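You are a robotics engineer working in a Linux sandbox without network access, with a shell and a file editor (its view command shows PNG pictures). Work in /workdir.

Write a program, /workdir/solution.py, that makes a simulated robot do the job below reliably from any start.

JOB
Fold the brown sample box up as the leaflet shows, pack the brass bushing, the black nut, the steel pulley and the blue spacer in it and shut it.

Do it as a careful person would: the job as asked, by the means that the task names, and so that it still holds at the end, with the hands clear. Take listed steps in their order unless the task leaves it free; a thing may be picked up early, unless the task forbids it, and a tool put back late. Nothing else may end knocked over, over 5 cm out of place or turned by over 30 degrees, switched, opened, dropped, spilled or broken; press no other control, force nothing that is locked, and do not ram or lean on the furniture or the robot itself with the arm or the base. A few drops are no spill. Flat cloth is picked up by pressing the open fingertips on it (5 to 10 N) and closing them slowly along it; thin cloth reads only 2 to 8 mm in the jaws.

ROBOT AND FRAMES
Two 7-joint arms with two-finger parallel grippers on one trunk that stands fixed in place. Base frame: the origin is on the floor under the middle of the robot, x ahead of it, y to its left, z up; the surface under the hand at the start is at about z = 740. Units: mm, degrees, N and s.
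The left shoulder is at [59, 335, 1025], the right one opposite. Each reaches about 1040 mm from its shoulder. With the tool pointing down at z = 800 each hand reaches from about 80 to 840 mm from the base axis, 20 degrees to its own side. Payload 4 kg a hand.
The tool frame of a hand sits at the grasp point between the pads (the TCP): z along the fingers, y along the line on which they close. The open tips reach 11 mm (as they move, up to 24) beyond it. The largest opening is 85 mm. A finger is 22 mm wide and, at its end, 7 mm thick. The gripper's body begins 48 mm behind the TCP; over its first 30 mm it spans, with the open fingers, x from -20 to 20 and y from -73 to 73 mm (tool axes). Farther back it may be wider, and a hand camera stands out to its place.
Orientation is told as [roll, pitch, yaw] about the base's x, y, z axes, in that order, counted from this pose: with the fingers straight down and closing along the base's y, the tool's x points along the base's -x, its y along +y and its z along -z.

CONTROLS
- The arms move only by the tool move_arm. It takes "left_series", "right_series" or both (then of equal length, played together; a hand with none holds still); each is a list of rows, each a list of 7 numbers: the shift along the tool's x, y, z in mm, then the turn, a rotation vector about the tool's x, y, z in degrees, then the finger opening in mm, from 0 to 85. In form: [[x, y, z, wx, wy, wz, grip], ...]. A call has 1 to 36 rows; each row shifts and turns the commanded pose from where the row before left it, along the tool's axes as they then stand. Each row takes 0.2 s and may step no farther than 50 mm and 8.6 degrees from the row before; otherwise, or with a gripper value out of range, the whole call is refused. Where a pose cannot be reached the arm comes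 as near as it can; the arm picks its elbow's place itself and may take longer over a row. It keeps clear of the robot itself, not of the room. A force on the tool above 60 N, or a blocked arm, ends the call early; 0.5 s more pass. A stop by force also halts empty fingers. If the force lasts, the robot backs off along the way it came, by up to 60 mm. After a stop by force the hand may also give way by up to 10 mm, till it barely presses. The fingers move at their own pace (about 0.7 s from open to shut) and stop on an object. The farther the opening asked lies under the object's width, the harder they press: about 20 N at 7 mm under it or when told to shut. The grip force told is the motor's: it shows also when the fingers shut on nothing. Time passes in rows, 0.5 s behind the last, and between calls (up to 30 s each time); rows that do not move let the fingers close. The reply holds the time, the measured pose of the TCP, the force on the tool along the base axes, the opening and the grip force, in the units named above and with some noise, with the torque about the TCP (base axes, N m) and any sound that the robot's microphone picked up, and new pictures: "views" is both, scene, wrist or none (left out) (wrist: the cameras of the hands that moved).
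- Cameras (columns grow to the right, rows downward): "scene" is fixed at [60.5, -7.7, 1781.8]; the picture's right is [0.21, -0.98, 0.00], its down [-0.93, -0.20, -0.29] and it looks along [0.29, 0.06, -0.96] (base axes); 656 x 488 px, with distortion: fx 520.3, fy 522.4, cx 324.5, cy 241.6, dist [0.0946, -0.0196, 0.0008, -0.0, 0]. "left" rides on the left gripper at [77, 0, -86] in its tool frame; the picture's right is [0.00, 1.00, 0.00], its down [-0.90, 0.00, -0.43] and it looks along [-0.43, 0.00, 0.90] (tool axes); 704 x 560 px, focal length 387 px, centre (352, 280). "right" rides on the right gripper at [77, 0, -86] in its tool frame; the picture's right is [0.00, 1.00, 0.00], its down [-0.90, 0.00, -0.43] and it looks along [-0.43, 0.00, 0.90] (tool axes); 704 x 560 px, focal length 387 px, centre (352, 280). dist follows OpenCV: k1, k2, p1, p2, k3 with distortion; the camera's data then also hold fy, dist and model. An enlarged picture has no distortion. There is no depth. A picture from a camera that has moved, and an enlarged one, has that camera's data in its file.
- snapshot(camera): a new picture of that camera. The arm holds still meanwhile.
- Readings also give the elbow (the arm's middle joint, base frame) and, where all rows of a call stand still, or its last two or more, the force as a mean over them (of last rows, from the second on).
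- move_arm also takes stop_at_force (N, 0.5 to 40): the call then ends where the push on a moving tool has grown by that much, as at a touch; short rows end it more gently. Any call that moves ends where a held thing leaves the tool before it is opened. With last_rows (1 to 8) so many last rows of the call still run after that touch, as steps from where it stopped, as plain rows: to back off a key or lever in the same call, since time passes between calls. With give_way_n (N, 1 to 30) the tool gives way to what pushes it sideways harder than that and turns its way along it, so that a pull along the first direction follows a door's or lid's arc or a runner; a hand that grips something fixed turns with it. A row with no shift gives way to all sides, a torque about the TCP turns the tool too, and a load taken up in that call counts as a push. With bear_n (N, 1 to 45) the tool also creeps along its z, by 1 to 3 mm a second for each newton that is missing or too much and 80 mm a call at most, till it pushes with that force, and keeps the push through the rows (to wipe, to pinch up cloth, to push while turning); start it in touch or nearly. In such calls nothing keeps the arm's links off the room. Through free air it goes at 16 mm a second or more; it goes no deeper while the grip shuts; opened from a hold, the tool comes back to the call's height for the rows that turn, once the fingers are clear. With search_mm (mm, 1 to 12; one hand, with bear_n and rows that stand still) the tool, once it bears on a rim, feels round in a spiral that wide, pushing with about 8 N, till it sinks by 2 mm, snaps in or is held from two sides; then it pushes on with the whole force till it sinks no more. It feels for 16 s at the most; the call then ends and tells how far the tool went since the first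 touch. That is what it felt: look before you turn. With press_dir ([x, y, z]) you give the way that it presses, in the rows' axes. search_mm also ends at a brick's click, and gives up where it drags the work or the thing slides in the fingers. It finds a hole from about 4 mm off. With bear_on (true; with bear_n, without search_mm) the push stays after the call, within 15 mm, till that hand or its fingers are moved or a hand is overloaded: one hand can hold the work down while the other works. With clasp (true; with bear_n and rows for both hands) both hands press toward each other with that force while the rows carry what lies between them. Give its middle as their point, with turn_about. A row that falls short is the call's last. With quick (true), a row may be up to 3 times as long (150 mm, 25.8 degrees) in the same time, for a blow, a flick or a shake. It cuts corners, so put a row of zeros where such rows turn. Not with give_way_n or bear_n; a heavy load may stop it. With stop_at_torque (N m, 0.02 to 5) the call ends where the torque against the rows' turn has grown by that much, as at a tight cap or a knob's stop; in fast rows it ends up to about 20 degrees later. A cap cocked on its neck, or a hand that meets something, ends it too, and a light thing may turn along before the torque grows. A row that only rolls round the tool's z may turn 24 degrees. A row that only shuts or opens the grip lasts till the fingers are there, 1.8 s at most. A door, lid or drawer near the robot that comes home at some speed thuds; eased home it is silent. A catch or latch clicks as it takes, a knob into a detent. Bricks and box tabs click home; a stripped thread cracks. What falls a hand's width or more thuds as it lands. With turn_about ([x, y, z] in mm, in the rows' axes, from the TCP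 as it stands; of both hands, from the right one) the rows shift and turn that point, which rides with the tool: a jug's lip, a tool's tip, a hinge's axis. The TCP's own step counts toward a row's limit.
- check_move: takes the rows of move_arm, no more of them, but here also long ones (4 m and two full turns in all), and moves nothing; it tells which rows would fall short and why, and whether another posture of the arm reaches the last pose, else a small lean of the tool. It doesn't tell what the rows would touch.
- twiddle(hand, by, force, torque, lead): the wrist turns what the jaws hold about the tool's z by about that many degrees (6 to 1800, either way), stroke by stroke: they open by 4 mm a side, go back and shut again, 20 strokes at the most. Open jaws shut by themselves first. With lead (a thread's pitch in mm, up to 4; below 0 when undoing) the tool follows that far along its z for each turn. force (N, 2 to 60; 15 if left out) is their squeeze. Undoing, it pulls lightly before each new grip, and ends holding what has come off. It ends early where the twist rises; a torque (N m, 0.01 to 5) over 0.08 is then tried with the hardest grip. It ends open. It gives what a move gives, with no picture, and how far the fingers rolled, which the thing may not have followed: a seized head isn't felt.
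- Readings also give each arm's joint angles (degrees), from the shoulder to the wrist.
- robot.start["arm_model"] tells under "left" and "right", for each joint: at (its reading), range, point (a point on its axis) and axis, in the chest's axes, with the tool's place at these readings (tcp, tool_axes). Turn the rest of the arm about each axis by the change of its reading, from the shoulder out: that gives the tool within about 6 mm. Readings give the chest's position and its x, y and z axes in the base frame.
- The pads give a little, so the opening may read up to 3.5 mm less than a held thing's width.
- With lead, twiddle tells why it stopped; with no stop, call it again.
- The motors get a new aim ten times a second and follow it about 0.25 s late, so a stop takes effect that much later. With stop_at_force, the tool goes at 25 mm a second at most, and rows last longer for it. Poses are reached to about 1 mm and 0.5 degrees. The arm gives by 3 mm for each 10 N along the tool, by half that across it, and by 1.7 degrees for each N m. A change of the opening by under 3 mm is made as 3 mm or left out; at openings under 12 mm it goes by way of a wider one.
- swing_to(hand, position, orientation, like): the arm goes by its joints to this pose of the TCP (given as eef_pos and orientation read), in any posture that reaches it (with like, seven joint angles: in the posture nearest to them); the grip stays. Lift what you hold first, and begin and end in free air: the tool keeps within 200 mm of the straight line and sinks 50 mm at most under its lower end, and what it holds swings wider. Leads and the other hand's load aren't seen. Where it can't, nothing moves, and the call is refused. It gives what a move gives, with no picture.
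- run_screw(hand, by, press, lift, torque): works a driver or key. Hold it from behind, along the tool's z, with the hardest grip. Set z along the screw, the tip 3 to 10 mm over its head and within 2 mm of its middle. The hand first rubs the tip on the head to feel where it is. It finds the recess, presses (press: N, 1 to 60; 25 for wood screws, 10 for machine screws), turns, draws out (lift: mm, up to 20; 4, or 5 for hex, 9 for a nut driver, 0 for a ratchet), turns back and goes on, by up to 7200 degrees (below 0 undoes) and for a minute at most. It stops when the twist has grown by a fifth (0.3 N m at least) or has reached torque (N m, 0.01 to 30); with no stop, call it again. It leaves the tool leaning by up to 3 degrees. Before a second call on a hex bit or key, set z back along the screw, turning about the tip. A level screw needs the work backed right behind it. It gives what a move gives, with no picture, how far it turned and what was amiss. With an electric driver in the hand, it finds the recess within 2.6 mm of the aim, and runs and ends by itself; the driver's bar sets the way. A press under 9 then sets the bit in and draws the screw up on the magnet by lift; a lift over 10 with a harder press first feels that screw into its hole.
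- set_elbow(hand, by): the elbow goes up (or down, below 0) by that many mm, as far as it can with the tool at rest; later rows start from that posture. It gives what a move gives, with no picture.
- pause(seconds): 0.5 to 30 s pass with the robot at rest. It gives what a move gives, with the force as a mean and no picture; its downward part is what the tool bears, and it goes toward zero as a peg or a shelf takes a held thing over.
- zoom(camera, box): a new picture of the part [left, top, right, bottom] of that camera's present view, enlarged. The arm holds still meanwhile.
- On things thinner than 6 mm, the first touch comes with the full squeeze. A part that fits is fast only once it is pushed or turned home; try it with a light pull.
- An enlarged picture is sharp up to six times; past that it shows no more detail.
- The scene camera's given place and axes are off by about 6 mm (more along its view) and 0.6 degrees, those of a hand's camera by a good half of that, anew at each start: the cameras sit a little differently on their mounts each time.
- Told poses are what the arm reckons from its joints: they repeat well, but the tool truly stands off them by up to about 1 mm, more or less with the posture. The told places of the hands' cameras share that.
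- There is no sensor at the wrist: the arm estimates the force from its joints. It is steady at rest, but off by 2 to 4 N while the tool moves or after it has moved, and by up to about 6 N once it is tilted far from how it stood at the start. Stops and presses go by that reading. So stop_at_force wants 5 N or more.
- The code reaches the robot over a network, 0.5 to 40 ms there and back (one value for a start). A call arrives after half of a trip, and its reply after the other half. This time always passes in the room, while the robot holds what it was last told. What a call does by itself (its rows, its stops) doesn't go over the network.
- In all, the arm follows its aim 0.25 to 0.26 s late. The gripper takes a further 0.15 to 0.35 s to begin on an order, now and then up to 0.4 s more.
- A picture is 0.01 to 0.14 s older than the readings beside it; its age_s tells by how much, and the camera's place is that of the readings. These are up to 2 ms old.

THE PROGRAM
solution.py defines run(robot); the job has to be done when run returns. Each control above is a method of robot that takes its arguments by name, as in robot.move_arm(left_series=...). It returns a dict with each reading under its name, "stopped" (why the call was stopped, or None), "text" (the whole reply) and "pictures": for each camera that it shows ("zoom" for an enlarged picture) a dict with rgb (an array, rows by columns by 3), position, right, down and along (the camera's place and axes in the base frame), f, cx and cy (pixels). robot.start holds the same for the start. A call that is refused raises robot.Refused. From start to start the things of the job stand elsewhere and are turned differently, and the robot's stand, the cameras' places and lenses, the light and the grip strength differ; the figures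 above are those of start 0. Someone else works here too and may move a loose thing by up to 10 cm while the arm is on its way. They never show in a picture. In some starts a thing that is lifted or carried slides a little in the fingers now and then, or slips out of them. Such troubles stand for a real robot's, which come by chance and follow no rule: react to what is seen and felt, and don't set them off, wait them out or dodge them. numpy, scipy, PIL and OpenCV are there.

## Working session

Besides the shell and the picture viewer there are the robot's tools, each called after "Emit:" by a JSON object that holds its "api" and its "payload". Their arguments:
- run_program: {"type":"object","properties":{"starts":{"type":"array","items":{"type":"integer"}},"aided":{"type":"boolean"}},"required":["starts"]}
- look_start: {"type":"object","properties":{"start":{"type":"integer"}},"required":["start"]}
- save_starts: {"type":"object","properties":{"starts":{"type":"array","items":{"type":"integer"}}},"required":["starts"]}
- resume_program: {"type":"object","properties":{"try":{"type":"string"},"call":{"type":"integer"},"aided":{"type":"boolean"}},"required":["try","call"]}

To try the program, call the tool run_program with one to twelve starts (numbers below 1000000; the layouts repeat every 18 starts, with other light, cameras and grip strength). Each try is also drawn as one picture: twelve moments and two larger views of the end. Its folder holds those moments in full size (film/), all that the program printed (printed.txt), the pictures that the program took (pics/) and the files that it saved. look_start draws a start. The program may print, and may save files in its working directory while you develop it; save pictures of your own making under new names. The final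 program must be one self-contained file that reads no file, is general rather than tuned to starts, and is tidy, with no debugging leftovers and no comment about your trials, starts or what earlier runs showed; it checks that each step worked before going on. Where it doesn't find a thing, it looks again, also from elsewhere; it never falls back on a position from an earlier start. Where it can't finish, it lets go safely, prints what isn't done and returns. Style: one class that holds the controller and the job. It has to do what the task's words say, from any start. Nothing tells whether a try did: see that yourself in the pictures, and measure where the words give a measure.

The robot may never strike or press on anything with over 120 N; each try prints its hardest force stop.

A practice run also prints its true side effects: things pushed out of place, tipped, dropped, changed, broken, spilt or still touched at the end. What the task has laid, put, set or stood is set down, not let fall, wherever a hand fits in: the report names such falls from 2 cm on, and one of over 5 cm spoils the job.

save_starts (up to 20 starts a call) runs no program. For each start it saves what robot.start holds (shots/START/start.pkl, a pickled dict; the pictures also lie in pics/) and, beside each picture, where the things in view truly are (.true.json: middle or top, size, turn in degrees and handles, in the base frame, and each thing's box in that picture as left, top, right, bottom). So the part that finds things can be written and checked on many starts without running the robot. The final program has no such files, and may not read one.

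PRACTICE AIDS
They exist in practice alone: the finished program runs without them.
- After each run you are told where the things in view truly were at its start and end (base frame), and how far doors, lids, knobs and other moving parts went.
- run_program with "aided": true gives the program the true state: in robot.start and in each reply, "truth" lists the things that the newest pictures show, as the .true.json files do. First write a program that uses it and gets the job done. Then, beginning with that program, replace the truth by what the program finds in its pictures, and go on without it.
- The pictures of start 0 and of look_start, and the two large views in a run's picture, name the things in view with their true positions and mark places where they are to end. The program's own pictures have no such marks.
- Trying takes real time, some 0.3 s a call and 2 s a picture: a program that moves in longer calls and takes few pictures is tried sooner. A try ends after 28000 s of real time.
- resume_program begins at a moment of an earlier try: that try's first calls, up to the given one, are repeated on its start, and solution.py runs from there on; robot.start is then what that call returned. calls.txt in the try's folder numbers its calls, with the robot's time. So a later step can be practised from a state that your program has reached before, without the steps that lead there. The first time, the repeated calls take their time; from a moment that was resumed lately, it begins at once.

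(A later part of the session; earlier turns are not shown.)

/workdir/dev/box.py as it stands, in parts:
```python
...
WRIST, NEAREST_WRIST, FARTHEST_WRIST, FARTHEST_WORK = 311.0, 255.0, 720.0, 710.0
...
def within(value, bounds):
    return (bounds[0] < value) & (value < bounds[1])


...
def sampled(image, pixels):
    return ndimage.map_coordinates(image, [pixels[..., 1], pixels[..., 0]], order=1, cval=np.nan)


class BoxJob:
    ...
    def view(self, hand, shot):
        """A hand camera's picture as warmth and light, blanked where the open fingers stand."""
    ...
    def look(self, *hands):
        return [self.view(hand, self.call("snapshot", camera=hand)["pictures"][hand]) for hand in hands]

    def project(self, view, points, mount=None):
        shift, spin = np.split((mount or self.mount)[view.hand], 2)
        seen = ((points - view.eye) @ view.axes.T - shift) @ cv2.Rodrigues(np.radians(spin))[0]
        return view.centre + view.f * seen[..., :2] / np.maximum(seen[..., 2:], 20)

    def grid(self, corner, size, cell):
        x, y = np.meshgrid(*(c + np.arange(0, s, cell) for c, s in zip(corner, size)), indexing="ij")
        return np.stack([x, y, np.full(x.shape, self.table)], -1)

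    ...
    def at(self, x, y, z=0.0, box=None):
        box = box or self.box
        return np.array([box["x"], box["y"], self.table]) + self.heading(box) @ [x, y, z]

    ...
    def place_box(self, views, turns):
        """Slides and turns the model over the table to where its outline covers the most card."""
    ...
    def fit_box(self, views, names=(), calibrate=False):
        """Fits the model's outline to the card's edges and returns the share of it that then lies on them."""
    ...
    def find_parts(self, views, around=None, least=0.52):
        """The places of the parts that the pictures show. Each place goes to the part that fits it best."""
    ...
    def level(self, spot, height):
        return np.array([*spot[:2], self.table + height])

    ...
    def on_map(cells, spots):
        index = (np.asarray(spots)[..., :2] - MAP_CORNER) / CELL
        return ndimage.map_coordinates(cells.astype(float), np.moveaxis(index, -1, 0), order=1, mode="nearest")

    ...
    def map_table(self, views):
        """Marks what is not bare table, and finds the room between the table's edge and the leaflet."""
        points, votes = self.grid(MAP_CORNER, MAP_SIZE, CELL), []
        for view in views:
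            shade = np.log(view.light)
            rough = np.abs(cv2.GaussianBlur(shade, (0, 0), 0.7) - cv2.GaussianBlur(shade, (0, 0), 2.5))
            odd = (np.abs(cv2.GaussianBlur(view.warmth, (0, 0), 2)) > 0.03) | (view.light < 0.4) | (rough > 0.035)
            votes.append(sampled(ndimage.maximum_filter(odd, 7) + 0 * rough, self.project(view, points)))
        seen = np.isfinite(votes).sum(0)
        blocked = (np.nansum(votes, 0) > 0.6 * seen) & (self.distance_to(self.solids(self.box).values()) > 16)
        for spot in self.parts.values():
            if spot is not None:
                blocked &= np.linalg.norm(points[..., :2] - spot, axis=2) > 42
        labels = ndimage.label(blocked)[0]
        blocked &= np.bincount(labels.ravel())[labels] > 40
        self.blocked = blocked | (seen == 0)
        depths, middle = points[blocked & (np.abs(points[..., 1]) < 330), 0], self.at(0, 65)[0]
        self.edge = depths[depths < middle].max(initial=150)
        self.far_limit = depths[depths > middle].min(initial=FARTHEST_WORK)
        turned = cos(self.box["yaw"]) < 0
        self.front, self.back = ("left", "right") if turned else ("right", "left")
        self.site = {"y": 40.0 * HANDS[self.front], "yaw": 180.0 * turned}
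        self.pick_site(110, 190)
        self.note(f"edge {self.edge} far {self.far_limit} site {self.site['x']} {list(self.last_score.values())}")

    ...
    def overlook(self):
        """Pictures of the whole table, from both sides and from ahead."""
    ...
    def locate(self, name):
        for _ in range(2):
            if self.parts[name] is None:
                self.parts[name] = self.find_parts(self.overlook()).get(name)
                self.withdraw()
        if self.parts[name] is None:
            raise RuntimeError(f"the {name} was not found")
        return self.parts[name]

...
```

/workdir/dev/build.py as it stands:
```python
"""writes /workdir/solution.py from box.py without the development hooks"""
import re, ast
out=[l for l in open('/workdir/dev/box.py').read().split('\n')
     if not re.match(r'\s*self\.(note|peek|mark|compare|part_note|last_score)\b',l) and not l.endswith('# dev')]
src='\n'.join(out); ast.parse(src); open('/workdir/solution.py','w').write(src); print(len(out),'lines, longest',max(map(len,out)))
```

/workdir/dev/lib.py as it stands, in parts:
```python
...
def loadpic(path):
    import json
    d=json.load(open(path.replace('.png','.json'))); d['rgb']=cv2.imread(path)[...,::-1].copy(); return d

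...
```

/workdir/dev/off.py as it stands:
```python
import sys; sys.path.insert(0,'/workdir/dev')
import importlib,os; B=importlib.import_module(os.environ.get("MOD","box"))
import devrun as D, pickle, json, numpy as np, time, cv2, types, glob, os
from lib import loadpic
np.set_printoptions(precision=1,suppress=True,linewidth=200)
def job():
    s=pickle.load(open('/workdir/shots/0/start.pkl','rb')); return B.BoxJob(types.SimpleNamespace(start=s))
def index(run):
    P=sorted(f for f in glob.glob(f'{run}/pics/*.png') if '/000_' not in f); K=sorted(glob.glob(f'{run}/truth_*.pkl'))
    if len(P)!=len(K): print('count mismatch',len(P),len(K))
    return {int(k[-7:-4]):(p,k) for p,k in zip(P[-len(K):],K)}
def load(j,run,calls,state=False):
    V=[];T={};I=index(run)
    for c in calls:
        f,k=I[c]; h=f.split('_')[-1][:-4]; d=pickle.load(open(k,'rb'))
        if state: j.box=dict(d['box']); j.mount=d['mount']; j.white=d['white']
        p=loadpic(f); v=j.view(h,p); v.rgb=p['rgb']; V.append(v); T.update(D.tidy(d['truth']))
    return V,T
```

```bash
cd /workdir; cat > dev/t20.py <<'E'
from off import *
import sys
def survey(r):
    j=job()
    for n in ('note','compare','mark','peek','part_note'): setattr(j,n,lambda *a:None)
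    P=sorted(f for f in glob.glob(f'{r}/pics/*.png') if '/000_' not in f)[:6]
    V=[j.view(f.split('_')[-1][:-4],loadpic(f)) for f in P]
    j.place_box(V[:4],np.arange(0,360,4.)); sh=j.fit_box(V,calibrate=True); j.parts.update(j.find_parts(V[:4])); j.map_table(V[:4])
    return j,V,sh
if __name__=='__main__':
    j,V,sh=survey('/workdir/runs/067_start38'); print(sh,j.parts,j.edge,j.far_limit,j.site)
    print('blocked at pulley',j.on_map(j.blocked,[(328,9)]))
    pts=j.grid(B.MAP_CORNER,B.MAP_SIZE,B.CELL)
    seen=sum(np.isfinite(B.sampled(v.light,j.project(v,pts))).astype(int) for v in V[:4])
    im=np.dstack([j.blocked*255,seen*60,seen*0]).astype(np.uint8)
    cv2.circle(im,(int((9+640)/4),int((328-100)/4)),5,(255,255,255),1)
    cv2.imwrite('/workdir/pics/a.png',cv2.resize(im[::-1,::-1],None,fx=3,fy=3,interpolation=cv2.INTER_NEAREST))
E
cd dev; python t20.py
```

```text
0.9938080495356038 {'brass bushing': array([298. , 249.5]), 'black nut': array([458.5, 257. ]), 'steel pulley': array([ 514., -328.]), 'blue spacer': array([ 469. , -452.5])} 196.0 548.0 {'y': 40.0, 'yaw': np.float64(180.0), 'x': np.float64(346.0)}
blocked at pulley [1.]
```

View /workdir/pics/a.png

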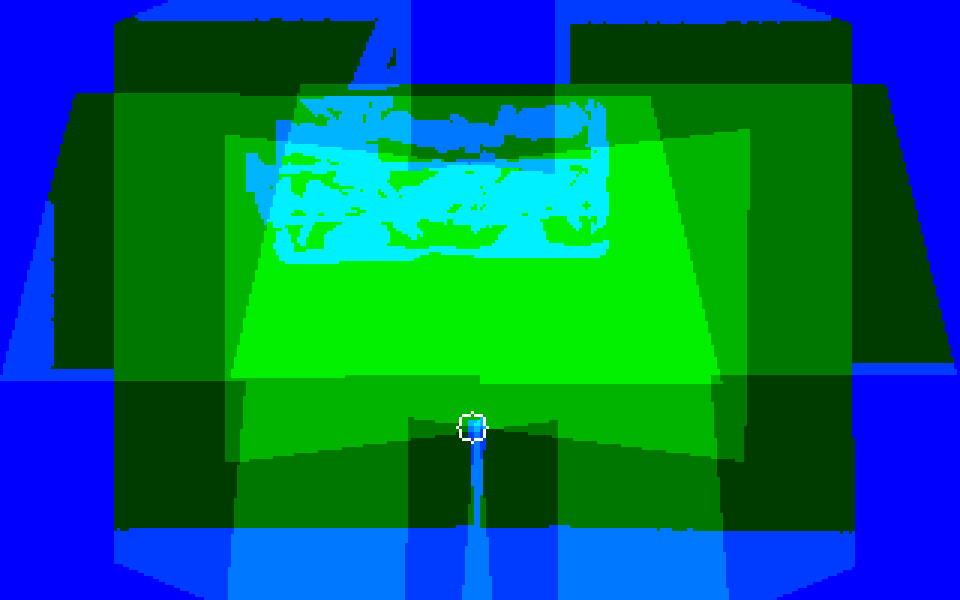

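```bash
cd /workdir/dev; cat > t21.py <<'E'
from t20 import *
from scipy import ndimage
j,V,sh=survey(sys.argv[1])
P=sorted(f for f in glob.glob(f'{sys.argv[1]}/pics/*.png') if '/000_' not in f)[:4]
out=[]
for v,f in zip(V,P):
    im=cv2.imread(f); shade=np.log(v.light)
    rough=np.abs(cv2.GaussianBlur(shade,(0,0),.7)-cv2.GaussianBlur(shade,(0,0),2.5))
    odd=(np.abs(cv2.GaussianBlur(v.warmth,(0,0),2))>.03)|(v.light<.4)|(rough>.035)
    im[odd]=im[odd]*.5+np.array([0,0,127]); im[np.isnan(rough)]//=3
    for p in ((328,9),(250,5)):
        cv2.circle(im,np.int32(j.project(v,j.level(p,0))).tolist(),6,(0,255,0),1)
    out.append(im)
cv2.imwrite('/workdir/pics/a.png',np.vstack([np.hstack(out[:2]),np.hstack(out[2:])]))
E
python t21.py /workdir/runs/067_start38
```

```text
(no output)
```

View /workdir/pics/a.png

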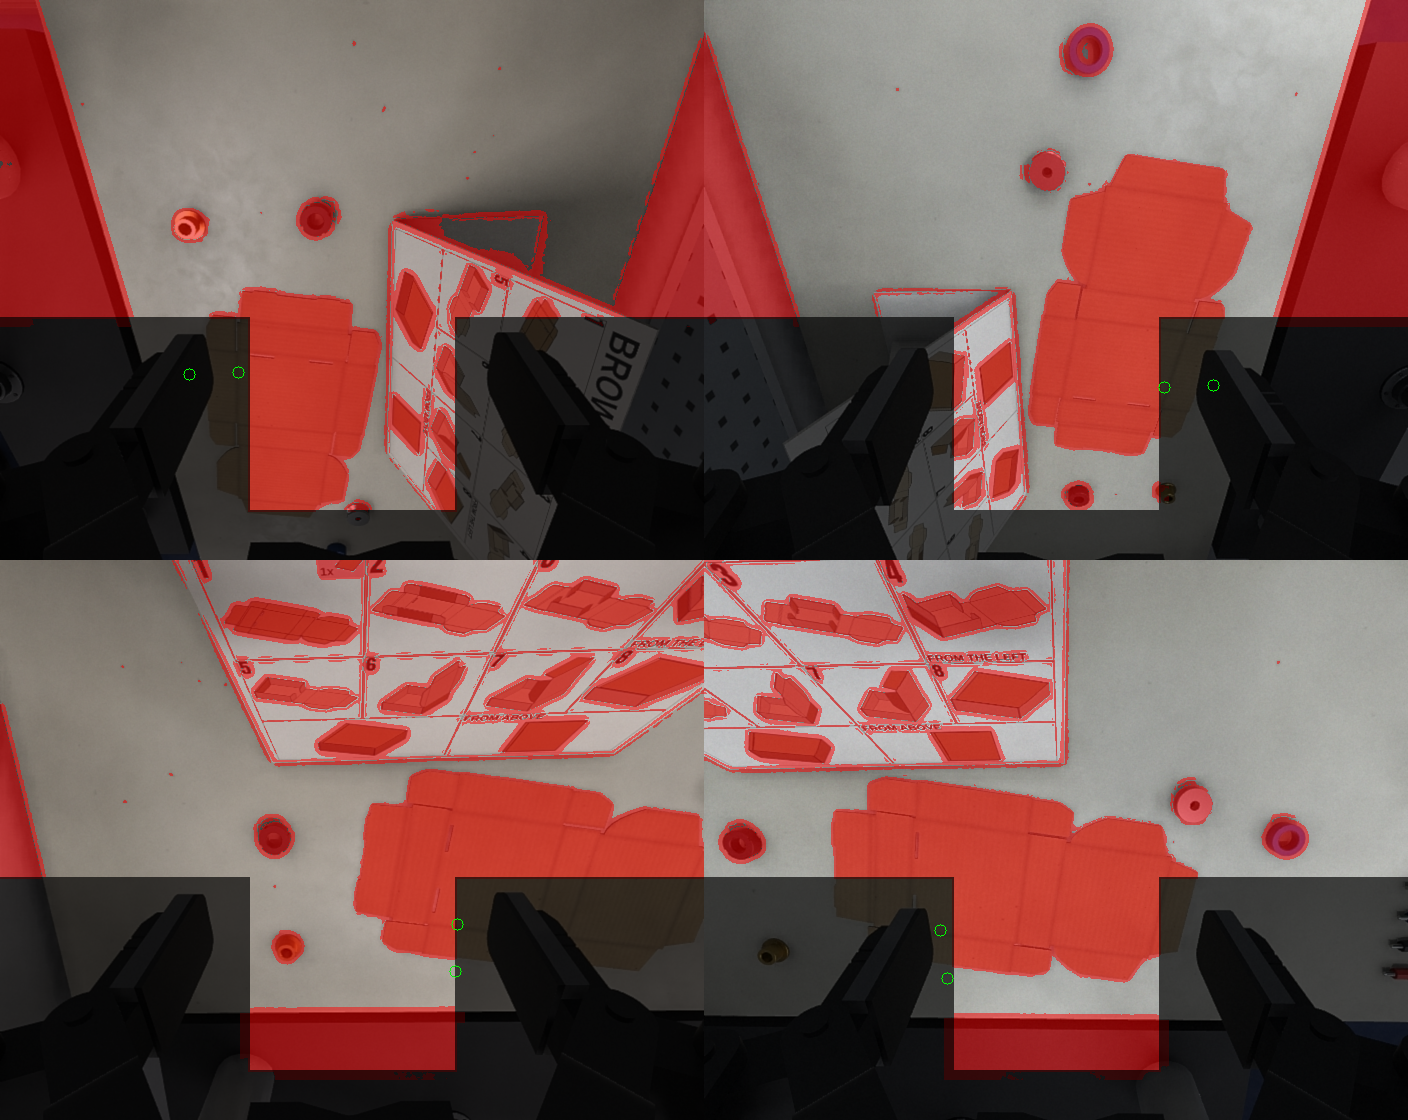

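```bash
cd /workdir/dev; python - <<'E'
s=open('box.py').read()
a="""        self.blocked = blocked | (seen == 0)
        depths, middle = points[blocked & (np.abs(points[..., 1]) < 330), 0], self.at(0, 65)[0]
        self.edge = depths[depths < middle].max(initial=150)
        self.far_limit = depths[depths > middle].min(initial=FARTHEST_WORK)
"""
b="""        ahead = np.abs(points[..., 1]) < 330
        depths, middle = points[blocked & ahead, 0], self.at(0, 65)[0]
        self.edge = depths[depths < middle].max(initial=150)
        self.far_limit = depths[depths > middle].min(initial=FARTHEST_WORK)
        self.blocked = blocked | (seen == 0) & ~(ahead & within(points[..., 0], (self.edge, self.far_limit)))
"""
assert a in s; s=s.replace(a,b)
a="""        for _ in range(2):
            if self.parts[name] is None:
                self.parts[name] = self.find_parts(self.overlook()).get(name)
"""
b="""        for look in (self.overlook, self.observe, self.overlook):
            if self.parts[name] is None:
                self.parts[name] = self.find_parts(look()).get(name)
"""
assert a in s; s=s.replace(a,b)
open('box.py','w').write(s)
E
cat > t22.py <<'E'
from t20 import *
j,V,sh=survey('/workdir/runs/067_start38')
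print('blocked',j.on_map(j.blocked,[(328,9)]))
for f in ('453_left','459_right','462_left','463_right','467_right'):
    v=j.view(f.split('_')[1],loadpic(f'/workdir/runs/067_start38/pics/{f}.png'))
    print(f,j.find_parts([v],np.array([350.,40]),0.5),j.last_score)
for r in sorted(glob.glob('/workdir/runs/067_start*')):
    j,V,sh=survey(r); print(r[-7:],round(sh,2),j.edge,j.far_limit,j.last_score)
E
python t22.py
```

```text
blocked [0.]
453_left {'brass bushing': array([326.5,  64.5]), 'black nut': array([386.5,  63. ])} {'brass bushing': 1.04, 'black nut': 0.94, 'steel pulley': 0.5, 'blue spacer': 0.18}
459_right {'steel pulley': array([326.5,  10.5]), 'brass bushing': array([325.,  69.]), 'black nut': array([385. ,  67.5])} {'steel pulley': 1.2, 'brass bushing': 0.88, 'black nut': 0.63, 'blue spacer': 0.21}
462_left {'steel pulley': array([328. ,   7.5]), 'brass bushing': array([326.5,  64.5]), 'black nut': array([386.5,  64.5])} {'steel pulley': 1.12, 'brass bushing': 1.04, 'black nut': 0.98, 'blue spacer': 0.2}
463_right {'steel pulley': array([328.,  12.]), 'black nut': array([385.,  66.]), 'brass bushing': array([326.5,  67.5])} {'steel pulley': 0.87, 'black nut': 0.86, 'brass bushing': 0.67, 'blue spacer': 0.26}
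467_right {'steel pulley': array([326.5,   9. ]), 'black nut': array([385. ,  67.5]), 'brass bushing': array([323.5,  66. ])} {'steel pulley': 1.14, 'black nut': 0.93, 'brass bushing': 0.79, 'blue spacer': 0.21}
start38 0.99 196.0 548.0 {'steel pulley': 1.29, 'blue spacer': 1.22, 'brass bushing': 1.1, 'black nut': 1.07}
start39 1.0 244.0 676.0 {'steel pulley': 1.32, 'blue spacer': 1.15, 'black nut': 1.14, 'brass bushing': 1.05}
start40 1.0 192.0 596.0 {'steel pulley': 1.41, 'blue spacer': 1.2, 'brass bushing': 1.1, 'black nut': 0.99}
start41 0.98 344.0 652.0 {'steel pulley': 1.25, 'blue spacer': 1.12, 'brass bushing': 1.08, 'black nut': 0.99}
start42 0.96 196.0 628.0 {'steel pulley': 1.27, 'black nut': 1.13, 'blue spacer': 1.12, 'brass bushing': 1.1}
start43 0.99 292.0 612.0 {'steel pulley': 1.32, 'blue spacer': 1.18, 'brass bushing': 0.92, 'black nut': 0.92}
start44 0.99 244.0 592.0 {'steel pulley': 1.14, 'brass bushing': 1.07, 'blue spacer': 1.05, 'black nut': 1.02}
start45 0.99 292.0 704.0 {'steel pulley': 1.3, 'blue spacer': 1.11, 'black nut': 1.08, 'brass bushing': 1.03}
start46 0.98 292.0 656.0 {'steel pulley': 1.33, 'blue spacer': 1.23, 'brass bushing': 1.08, 'black nut': 1.04}
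start47 0.99 292.0 644.0 {'steel pulley': 1.33, 'blue spacer': 1.16, 'brass bushing': 1.12, 'black nut': 1.05}
```

View /workdir/runs/067_start41/film.png

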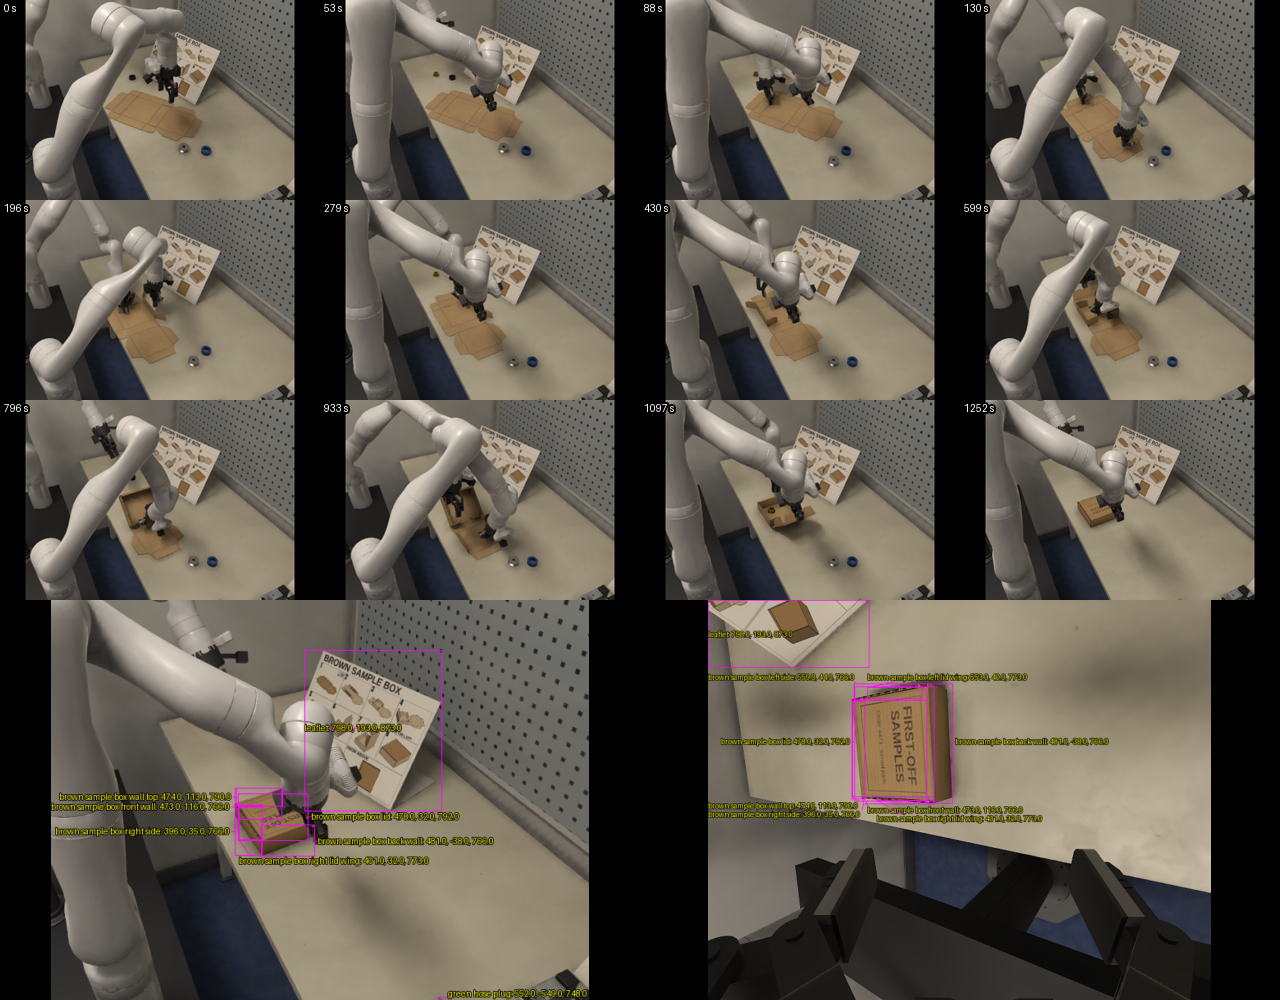

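```bash
cd /workdir; cp dev/box.py dev/box_v6.py; python dev/build.py; md5sum solution.py; python -m pyflakes solution.py 2>/dev/null
```

```text
1154 lines, longest 120
e3d36a9359fbf7477b86fb6443e67585  solution.py
```

Emit:
{"api": "run_program", "payload": {"starts": [48,49,50,51,52,53,54,55,56,57,58,59]}}

```text
start 48: the program ran to its end; ended at 1122 s after 487 calls; force stops 0; side effects: none; picture: runs/068_start48/film.png
truly, at the start (base frame, mm): brown sample box middle [414.0, 45.0, 741.0], turned -178.0 degrees; brass bushing middle [615.0, 244.0, 750.0], turned 145.0 degrees; brown sample box inside top [414.0, 43.0, 743.0], turned -178.0 degrees; black nut middle [607.0, 132.0, 748.0], turned -98.0 degrees; steel pulley middle [294.0, -296.0, 749.0], turned -67.0 degrees; blue spacer middle [400.0, -359.0, 749.0], turned 98.0 degrees; brown sample box lid middle [419.0, -151.0, 741.0], turned to 0.0 degrees (shut 90.0, open 0.0); brown sample box lid flap middle [422.0, -242.0, 741.0], turned to 0.0 degrees (shut 90.0, open 0.0); brown sample box left lid wing middle [515.0, -152.0, 741.0], turned to 0.0 degrees (shut 90.0, open 0.0); brown sample box front wall middle [411.0, 146.0, 741.0], turned to -0.0 degrees (shut 90.0, open 0.0); brown sample box right lid wing middle [324.0, -157.0, 741.0], turned to 0.0 degrees (shut 90.0, open 0.0); brown sample box wall top middle [411.0, 173.0, 741.0], turned to -0.0 degrees (shut 90.0, open 0.0); brown sample box inner wall middle [410.0, 200.0, 741.0], turned to 0.0 degrees (shut 90.0, open 0.0); brown sample box back wall middle [417.0, -56.0, 741.0], turned to -0.0 degrees (shut 90.0, open 0.0); brown sample box left front ear middle [517.0, 150.0, 741.0], turned to -0.0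 degrees (shut 90.0, open 0.0); brown sample box left back ear middle [522.0, -53.0, 741.0], turned to 0.0 degrees (shut 90.0, open 0.0)
truly, at the end (base frame, mm): brown sample box middle [451.0, 34.0, 741.0], turned -178.0 degrees; brown sample box wall top middle [448.0, 108.0, 790.0], turned to 87.0 degrees (shut 90.0, open 0.0); brown sample box lid flap middle [448.0, 99.0, 775.0], turned to 88.7 degrees (shut 90.0, open 0.0); brown sample box front wall middle [448.0, 111.0, 766.0], turned to 89.4 degrees (shut 90.0, open 0.0); brown sample box inner wall middle [448.0, 104.0, 766.0], turned to 92.1 degrees (shut 90.0, open 0.0); brown sample box lid middle [451.0, 27.0, 792.0], turned to 90.6 degrees (shut 90.0, open 0.0); brown sample box right lid wing middle [374.0, 28.0, 774.0], turned to 91.7 degrees (shut 90.0, open 0.0); brown sample box right side middle [369.0, 31.0, 766.0], turned to 90.3 degrees (shut 90.0, open 0.0); brown sample box left lid wing middle [526.0, 34.0, 774.0], turned to 95.7 degrees (shut 90.0, open 0.0); brown sample box left side middle [532.0, 37.0, 766.0], turned to 90.2 degrees (shut 90.0, open 0.0); brown sample box back wall middle [454.0, -43.0, 766.0], turned to 87.3 degrees (shut 90.0, open 0.0); leaflet middle [747.0, -17.0, 873.0], turned -91.0 degrees
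truly, parts that move: brown sample box lid turns from 90 (shut) to 0 (open) degrees: 0 at the start, -0.2 to 92.1 on the way, 90.6 at the end; brown sample box lid flap turns from 90 (shut) to 0 (open) degrees: 0 at the start, 0 to 142.9 on the way, 88.7 at the end; brown sample box left lid wing turns from 90 (shut) to 0 (open) degrees: 0 at the start, 0 to 162.4 on the way, 95.7 at the end; brown sample box front wall turns from 90 (shut) to 0 (open) degrees: -0 at the start, -0.1 to 90.7 on the way, 89.4 at the end; brown sample box right lid wing turns from 90 (shut) to 0 (open) degrees: 0 at the start, 0 to 156 on the way, 91.7 at the end; brown sample box wall top turns from 90 (shut) to 0 (open) degrees: -0 at the start, -0 to 97 on the way, 87 at the end; brown sample box inner wall turns from 90 (shut) to 0 (open) degrees: 0 at the start, -0.7 to 102 on the way, 92.1 at the end; brown sample box back wall turns from 90 (shut) to 0 (open) degrees: -0 at the start, -0.2 to 91.1 on the way, 87.3 at the end
The box is folded, packed and shut.

start 49: the program ran to its end; ended at 1274 s after 546 calls; force stops 0; side effects: none; picture: runs/068_start49/film.png
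truly, at the start (base frame, mm): brown sample box middle [380.0, 199.0, 741.0], turned -178.0 degrees; brass bushing middle [550.0, 431.0, 750.0], turned -100.0 degrees; brown sample box inside top [380.0, 197.0, 743.0], turned -178.0 degrees; black nut middle [462.0, 398.0, 748.0], turned 174.0 degrees; steel pulley middle [243.0, -234.0, 749.0], turned -6.0 degrees; blue spacer middle [453.0, -282.0, 749.0], turned -88.0 degrees; brown sample box left front ear middle [483.0, 304.0, 741.0], turned to -0.0 degrees (shut 90.0, open 0.0); brown sample box lid middle [386.0, 3.0, 741.0], turned to 0.0 degrees (shut 90.0, open 0.0); brown sample box inner wall middle [376.0, 354.0, 741.0], turned to 0.0 degrees (shut 90.0, open 0.0); brown sample box wall top middle [376.0, 327.0, 741.0], turned to -0.0 degrees (shut 90.0, open 0.0); brown sample box right lid wing middle [290.0, -3.0, 741.0], turned to 0.0 degrees (shut 90.0, open 0.0); brown sample box lid flap middle [388.0, -88.0, 741.0], turned to 0.0 degrees (shut 90.0, open 0.0); brown sample box front wall middle [377.0, 300.0, 741.0], turned to -0.0 degrees (shut 90.0, open 0.0); brown sample box back wall middle [383.0, 98.0, 741.0], turned to -0.0 degrees (shut 90.0, open 0.0); brown sample box left lid wing middle [481.0, 2.0, 741.0], turned to 0.0 degrees (shut 90.0, open 0.0); brown sample box left side middle [486.0, 202.0, 741.0], turned to -0.0 degrees (shut 90.0, open 0.0)
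truly, at the end (base frame, mm): brown sample box wall top middle [348.0, 108.0, 790.0], turned to 85.8 degrees (shut 90.0, open 0.0); brown sample box lid flap middle [349.0, 100.0, 772.0], turned to 87.8 degrees (shut 90.0, open 0.0); brown sample box front wall middle [348.0, 112.0, 766.0], turned to 89.4 degrees (shut 90.0, open 0.0); brown sample box inner wall middle [349.0, 105.0, 766.0], turned to 93.3 degrees (shut 90.0, open 0.0); brown sample box lid middle [351.0, 28.0, 791.0], turned to 91.7 degrees (shut 90.0, open 0.0); brown sample box right lid wing middle [275.0, 29.0, 772.0], turned to 93.1 degrees (shut 90.0, open 0.0); brown sample box right side middle [269.0, 32.0, 766.0], turned to 90.0 degrees (shut 90.0, open 0.0); brown sample box left lid wing middle [427.0, 34.0, 772.0], turned to 94.4 degrees (shut 90.0, open 0.0); brown sample box left side middle [432.0, 38.0, 766.0], turned to 90.2 degrees (shut 90.0, open 0.0); brown sample box back wall middle [353.0, -43.0, 766.0], turned to 87.4 degrees (shut 90.0, open 0.0); black hose plug middle [314.0, -499.0, 748.0], turned -180.0 degrees; red hose plug middle [270.0, -499.0, 748.0], turned -180.0 degrees; blue hose plug middle [358.0, -499.0, 748.0], turned -180.0 degrees; green hose plug middle [402.0, -499.0, 748.0], turned -180.0 degrees; leaflet middle [659.0, 148.0, 873.0], turned -93.0 degrees
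truly, parts that move: brown sample box left front ear turns from 90 (shut) to 0 (open) degrees: -0 at the start, -76 to 157.2 on the way, 89.6 at the end; brown sample box lid turns from 90 (shut) to 0 (open) degrees: 0 at the start, -0.2 to 92 on the way, 91.7 at the end; brown sample box inner wall turns from 90 (shut) to 0 (open) degrees: 0 at the start, -0.8 to 100.7 on the way, 93.3 at the end; brown sample box wall top turns from 90 (shut) to 0 (open) degrees: -0 at the start, -0 to 98.5 on the way, 85.8 at the end; brown sample box right lid wing turns from 90 (shut) to 0 (open) degrees: 0 at the start, 0 to 158.2 on the way, 93.1 at the end; brown sample box lid flap turns from 90 (shut) to 0 (open) degrees: 0 at the start, 0 to 140.2 on the way, 87.8 at the end; brown sample box front wall turns from 90 (shut) to 0 (open) degrees: -0 at the start, -0.1 to 90.7 on the way, 89.4 at the end; brown sample box back wall turns from 90 (shut) to 0 (open) degrees: -0 at the start, -0.1 to 91.2 on the way, 87.4 at the end
Interrupted while packing part 2: it has moved
The box is folded, packed and shut.

start 50: the program ran to its end; ended at 1295 s after 568 calls; force stops 0; side effects: none; picture: runs/068_start50/film.png
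truly, at the start (base frame, mm): brown sample box middle [499.0, -65.0, 741.0], turned 17.0 degrees; brass bushing middle [579.0, 277.0, 750.0], turned -112.0 degrees; brown sample box inside top [498.0, -63.0, 743.0], turned 17.0 degrees; black nut middle [429.0, 333.0, 748.0], turned -174.0 degrees; steel pulley middle [613.0, -265.0, 749.0], turned -92.0 degrees; blue spacer middle [750.0, -359.0, 749.0], turned 153.0 degrees; brown sample box wall top middle [537.0, -187.0, 741.0], turned to -0.0 degrees (shut 90.0, open 0.0); brown sample box inner wall middle [545.0, -213.0, 741.0], turned to 0.0 degrees (shut 90.0, open 0.0); brown sample box front wall middle [529.0, -161.0, 741.0], turned to -0.0 degrees (shut 90.0, open 0.0); brown sample box left front ear middle [429.0, -194.0, 741.0], turned to -0.0 degrees (shut 90.0, open 0.0); brown sample box right front ear middle [630.0, -131.0, 741.0], turned to -0.0 degrees (shut 90.0, open 0.0); brown sample box left side middle [398.0, -96.0, 741.0], turned to -0.0 degrees (shut 90.0, open 0.0); brown sample box right side middle [599.0, -33.0, 741.0], turned to -0.0 degrees (shut 90.0, open 0.0); brown sample box lid flap middle [412.0, 209.0, 741.0], turned to 0.0 degrees (shut 90.0, open 0.0); brown sample box right lid wing middle [530.0, 154.0, 741.0], turned to 0.0 degrees (shut 90.0, open 0.0); brown sample box lid middle [440.0, 122.0, 741.0], turned to 0.0 degrees (shut 90.0, open 0.0)
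truly, at the end (base frame, mm): brown sample box middle [494.0, -34.0, 741.0], turned 2.0 degrees; brown sample box wall top middle [497.0, -107.0, 790.0], turned to 88.4 degrees (shut 90.0, open 0.0); brown sample box lid flap middle [497.0, -98.0, 787.0], turned to 91.1 degrees (shut 90.0, open 0.0); brown sample box front wall middle [497.0, -110.0, 766.0], turned to 89.4 degrees (shut 90.0, open 0.0); brown sample box lid middle [494.0, -26.0, 798.0], turned to 86.3 degrees (shut 90.0, open 0.0); brown sample box left lid wing middle [418.0, -34.0, 780.0], turned to 92.6 degrees (shut 90.0, open 0.0); brown sample box left side middle [413.0, -37.0, 766.0], turned to 90.2 degrees (shut 90.0, open 0.0); brown sample box right lid wing middle [569.0, -28.0, 780.0], turned to 95.1 degrees (shut 90.0, open 0.0); brown sample box right side middle [575.0, -30.0, 766.0], turned to 90.1 degrees (shut 90.0, open 0.0); brown sample box back wall middle [491.0, 44.0, 766.0], turned to 86.8 degrees (shut 90.0, open 0.0)
truly, parts that move: brown sample box wall top turns from 90 (shut) to 0 (open) degrees: -0 at the start, -0 to 98.3 on the way, 88.4 at the end; brown sample box inner wall turns from 90 (shut) to 0 (open) degrees: 0 at the start, -0.7 to 98.4 on the way, 90.8 at the end; brown sample box front wall turns from 90 (shut) to 0 (open) degrees: -0 at the start, -0 to 90.7 on the way, 89.4 at the end; brown sample box left front ear turns from 90 (shut) to 0 (open) degrees: -0 at the start, -76.5 to 158.4 on the way, 89.6 at the end; brown sample box right front ear turns from 90 (shut) to 0 (open) degrees: -0 at the start, -73.1 to 156.5 on the way, 89.6 at the end; brown sample box left side turns from 90 (shut) to 0 (open) degrees: -0 at the start, -0 to 160.2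 on the way, 90.2 at the end; brown sample box right side turns from 90 (shut) to 0 (open) degrees: -0 at the start, -0 to 159.2 on the way, 90.1 at the end; brown sample box lid flap turns from 90 (shut) to 0 (open) degrees: 0 at the start, 0 to 141.5 on the way, 91.1 at the end
Interrupted while packing part 1: the brass bushing is not in the fingers
Interrupted while packing part 4: the blue spacer is not in the fingers
The box is folded, packed and shut.

start 51: the program ran to its end; ended at 1103 s after 467 calls; force stops 0; side effects: none; picture: runs/068_start51/film.png
truly, at the start (base frame, mm): brown sample box middle [482.0, 12.0, 741.0], turned -179.0 degrees; brass bushing middle [529.0, 275.0, 750.0], turned 60.0 degrees; brown sample box inside top [482.0, 10.0, 743.0], turned -179.0 degrees; black nut middle [406.0, 284.0, 748.0], turned -50.0 degrees; steel pulley middle [311.0, -339.0, 749.0], turned 165.0 degrees; blue spacer middle [532.0, -352.0, 749.0], turned 38.0 degrees; brown sample box lid middle [486.0, -184.0, 741.0], turned to 0.0 degrees (shut 90.0, open 0.0); brown sample box left lid wing middle [581.0, -185.0, 741.0], turned to 0.0 degrees (shut 90.0, open 0.0); brown sample box lid flap middle [488.0, -275.0, 741.0], turned to 0.0 degrees (shut 90.0, open 0.0); brown sample box back wall middle [484.0, -89.0, 741.0], turned to -0.0 degrees (shut 90.0, open 0.0); brown sample box right lid wing middle [391.0, -190.0, 741.0], turned to 0.0 degrees (shut 90.0, open 0.0); brown sample box left back ear middle [589.0, -86.0, 741.0], turned to 0.0 degrees (shut 90.0, open 0.0); brown sample box right back ear middle [378.0, -91.0, 741.0], turned to 0.0 degrees (shut 90.0, open 0.0); brown sample box left side middle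 [587.0, 14.0, 741.0], turned to -0.0 degrees (shut 90.0, open 0.0); brown sample box inner wall middle [478.0, 167.0, 741.0], turned to 0.0 degrees (shut 90.0, open 0.0); brown sample box wall top middle [479.0, 140.0, 741.0], turned to -0.0 degrees (shut 90.0, open 0.0)
truly, at the end (base frame, mm): brown sample box wall top middle [407.0, 111.0, 790.0], turned to 86.9 degrees (shut 90.0, open 0.0); brown sample box lid flap middle [407.0, 103.0, 776.0], turned to 88.9 degrees (shut 90.0, open 0.0); brown sample box front wall middle [407.0, 114.0, 766.0], turned to 89.4 degrees (shut 90.0, open 0.0); brown sample box inner wall middle [407.0, 107.0, 766.0], turned to 92.2 degrees (shut 90.0, open 0.0); brown sample box lid middle [410.0, 30.0, 792.0], turned to 90.3 degrees (shut 90.0, open 0.0); brown sample box right lid wing middle [334.0, 32.0, 774.0], turned to 92.8 degrees (shut 90.0, open 0.0); brown sample box right side middle [328.0, 35.0, 766.0], turned to 90.2 degrees (shut 90.0, open 0.0); brown sample box left lid wing middle [485.0, 37.0, 774.0], turned to 94.6 degrees (shut 90.0, open 0.0); brown sample box left side middle [491.0, 40.0, 766.0], turned to 90.2 degrees (shut 90.0, open 0.0); brown sample box back wall middle [412.0, -40.0, 766.0], turned to 87.3 degrees (shut 90.0, open 0.0); leaflet middle [724.0, 34.0, 873.0], turned -84.0 degrees
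truly, parts that move: brown sample box lid turns from 90 (shut) to 0 (open) degrees: 0 at the start, -0.2 to 92.1 on the way, 90.3 at the end; brown sample box left lid wing turns from 90 (shut) to 0 (open) degrees: 0 at the start, 0 to 160.7 on the way, 94.6 at the end; brown sample box lid flap turns from 90 (shut) to 0 (open) degrees: 0 at the start, 0 to 142.6 on the way, 88.9 at the end; brown sample box back wall turns from 90 (shut) to 0 (open) degrees: -0 at the start, -0.1 to 91.2 on the way, 87.3 at the end; brown sample box right lid wing turns from 90 (shut) to 0 (open) degrees: 0 at the start, 0 to 157.7 on the way, 92.8 at the end; brown sample box left back ear turns from 90 (shut) to 0 (open) degrees: 0 at the start, -74 to 160.8 on the way, 90.9 at the end; brown sample box right back ear turns from 90 (shut) to 0 (open) degrees: 0 at the start, -75.8 to 163.5 on the way, 90.9 at the end; brown sample box left side turns from 90 (shut) to 0 (open) degrees: -0 at the start, -0 to 159.5 on the way, 90.2 at the end
The box is folded, packed and shut.

start 52: the program ran to its end; ended at 1125 s after 486 calls; force stops 0; side effects: none; picture: runs/068_start52/film.png
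truly, at the start (base frame, mm): brown sample box middle [407.0, -123.0, 741.0], turned -144.0 degrees; brass bushing middle [519.0, 238.0, 750.0], turned 55.0 degrees; brown sample box inside top [408.0, -125.0, 743.0], turned -144.0 degrees; black nut middle [451.0, 287.0, 748.0], turned 3.0 degrees; steel pulley middle [512.0, -468.0, 749.0], turned 180.0 degrees; blue spacer middle [324.0, -360.0, 749.0], turned -114.0 degrees; brown sample box left front ear middle [432.0, 22.0, 741.0], turned to -0.0 degrees (shut 90.0, open 0.0); brown sample box left side middle [493.0, -61.0, 741.0], turned to -0.0 degrees (shut 90.0, open 0.0); brown sample box front wall middle [348.0, -42.0, 741.0], turned to -0.0 degrees (shut 90.0, open 0.0); brown sample box wall top middle [332.0, -20.0, 741.0], turned to -0.0 degrees (shut 90.0, open 0.0); brown sample box inner wall middle [316.0, 2.0, 741.0], turned to 0.0 degrees (shut 90.0, open 0.0); brown sample box left back ear middle [551.0, -143.0, 741.0], turned to 0.0 degrees (shut 90.0, open 0.0); brown sample box right lid wing middle [447.0, -341.0, 741.0], turned to 0.0 degrees (shut 90.0, open 0.0); brown sample box right front ear middle [261.0, -102.0, 741.0], turned to -0.0 degrees (shut 90.0, open 0.0); brown sample box back wall middle [466.0, -205.0, 741.0], turned to -0.0 degrees (shut 90.0, open 0.0); brown sample box lid middle [522.0, -282.0, 741.0], turned to 0.0 degrees (shut 90.0, open 0.0)
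truly, at the end (base frame, mm): brown sample box wall top middle [442.0, 110.0, 790.0], turned to 87.9 degrees (shut 90.0, open 0.0); brown sample box lid flap middle [442.0, 101.0, 774.0], turned to 88.3 degrees (shut 90.0, open 0.0); brown sample box front wall middle [442.0, 113.0, 766.0], turned to 89.4 degrees (shut 90.0, open 0.0); brown sample box lid middle [446.0, 29.0, 791.0], turned to 91.0 degrees (shut 90.0, open 0.0); brown sample box right lid wing middle [369.0, 29.0, 773.0], turned to 92.2 degrees (shut 90.0, open 0.0); brown sample box right side middle [364.0, 32.0, 766.0], turned to 90.3 degrees (shut 90.0, open 0.0); brown sample box left lid wing middle [521.0, 36.0, 773.0], turned to 93.9 degrees (shut 90.0, open 0.0); brown sample box left side middle [527.0, 40.0, 766.0], turned to 90.4 degrees (shut 90.0, open 0.0); brown sample box back wall middle [449.0, -42.0, 766.0], turned to 87.3 degrees (shut 90.0, open 0.0)
truly, parts that move: brown sample box left front ear turns from 90 (shut) to 0 (open) degrees: -0 at the start, -74.4 to 156.4 on the way, 89.6 at the end; brown sample box left side turns from 90 (shut) to 0 (open) degrees: -0 at the start, -0 to 159.6 on the way, 90.4 at the end; brown sample box front wall turns from 90 (shut) to 0 (open) degrees: -0 at the start, -0 to 90.7 on the way, 89.4 at the end; brown sample box wall top turns from 90 (shut) to 0 (open) degrees: -0 at the start, -0.1 to 98.5 on the way, 87.9 at the end; brown sample box inner wall turns from 90 (shut) to 0 (open) degrees: 0 at the start, -0.5 to 100.3 on the way, 91.3 at the end; brown sample box left back ear turns from 90 (shut) to 0 (open) degrees: 0 at the start, -74.3 to 159.1 on the way, 90.9 at the end; brown sample box right lid wing turns from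 90 (shut) to 0 (open) degrees: 0 at the start, 0 to 156.7 on the way, 92.2 at the end; brown sample box right front ear turns from 90 (shut) to 0 (open) degrees: -0 at the start, -75.9 to 156.6 on the way, 89.6 at the end
The box is folded, packed and shut.

start 53: the program ran to its end; ended at 1267 s after 543 calls; force stops 0; side effects: none; picture: runs/068_start53/film.png
truly, at the start (base frame, mm): brown sample box middle [509.0, -29.0, 741.0], turned -5.0 degrees; brass bushing middle [431.0, 341.0, 750.0], turned -6.0 degrees; brown sample box inside top [509.0, -27.0, 743.0], turned -5.0 degrees; black nut middle [720.0, 322.0, 748.0], turned 85.0 degrees; steel pulley middle [591.0, -392.0, 749.0], turned -105.0 degrees; blue spacer middle [752.0, -219.0, 749.0], turned -139.0 degrees; brown sample box lid flap middle [534.0, 257.0, 741.0], turned to 0.0 degrees (shut 90.0, open 0.0); brown sample box lid middle [526.0, 167.0, 741.0], turned to 0.0 degrees (shut 90.0, open 0.0); brown sample box wall top middle [497.0, -156.0, 741.0], turned to -0.0 degrees (shut 90.0, open 0.0); brown sample box inner wall middle [495.0, -183.0, 741.0], turned to 0.0 degrees (shut 90.0, open 0.0); brown sample box front wall middle [500.0, -129.0, 741.0], turned to -0.0 degrees (shut 90.0, open 0.0); brown sample box left lid wing middle [432.0, 178.0, 741.0], turned to 0.0 degrees (shut 90.0, open 0.0); brown sample box right front ear middle [605.0, -140.0, 741.0], turned to -0.0 degrees (shut 90.0, open 0.0); brown sample box right lid wing middle [621.0, 161.0, 741.0], turned to 0.0 degrees (shut 90.0, open 0.0); brown sample box left front ear middle [394.0, -121.0, 741.0], turned to -0.0 degrees (shut 90.0, open 0.0); brown sample box back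 wall middle [518.0, 72.0, 741.0], turned to -0.0 degrees (shut 90.0, open 0.0)
truly, at the end (base frame, mm): brown sample box middle [528.0, -33.0, 741.0], turned -1.0 degrees; brown sample box wall top middle [527.0, -106.0, 790.0], turned to 86.5 degrees (shut 90.0, open 0.0); brown sample box lid flap middle [527.0, -98.0, 773.0], turned to 88.2 degrees (shut 90.0, open 0.0); brown sample box front wall middle [527.0, -110.0, 766.0], turned to 89.4 degrees (shut 90.0, open 0.0); brown sample box inner wall middle [527.0, -102.0, 766.0], turned to 92.6 degrees (shut 90.0, open 0.0); brown sample box lid middle [528.0, -26.0, 791.0], turned to 91.2 degrees (shut 90.0, open 0.0); brown sample box left lid wing middle [451.0, -28.0, 773.0], turned to 92.6 degrees (shut 90.0, open 0.0); brown sample box left side middle [446.0, -32.0, 766.0], turned to 90.5 degrees (shut 90.0, open 0.0); brown sample box right lid wing middle [603.0, -30.0, 773.0], turned to 94.8 degrees (shut 90.0, open 0.0); brown sample box right side middle [609.0, -34.0, 766.0], turned to 90.3 degrees (shut 90.0, open 0.0); brown sample box back wall middle [529.0, 45.0, 766.0], turned to 87.4 degrees (shut 90.0, open 0.0)
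truly, parts that move: brown sample box lid flap turns from 90 (shut) to 0 (open) degrees: 0 at the start, 0 to 140.4 on the way, 88.2 at the end; brown sample box lid turns from 90 (shut) to 0 (open) degrees: 0 at the start, -0.2 to 91.8 on the way, 91.2 at the end; brown sample box wall top turns from 90 (shut) to 0 (open) degrees: -0 at the start, -0 to 98.5 on the way, 86.5 at the end; brown sample box inner wall turns from 90 (shut) to 0 (open) degrees: 0 at the start, -0.6 to 100.6 on the way, 92.6 at the end; brown sample box front wall turns from 90 (shut) to 0 (open) degrees: -0 at the start, -0.1 to 90.7 on the way, 89.4 at the end; brown sample box left lid wing turns from 90 (shut) to 0 (open) degrees: 0 at the start, 0 to 157.3 on the way, 92.6 at the end; brown sample box right front ear turns from 90 (shut) to 0 (open) degrees: -0 at the start, -73.2 to 158.4 on the way, 89.6 at the end; brown sample box right lid wing turns from 90 (shut) to 0 (open) degrees: 0 at the start, 0 to 161 on the way, 94.8 at the end
The box is folded, packed and shut.

start 54: the program ran to its end; ended at 1171 s after 502 calls; force stops 0; side effects: none; picture: runs/068_start54/film.png
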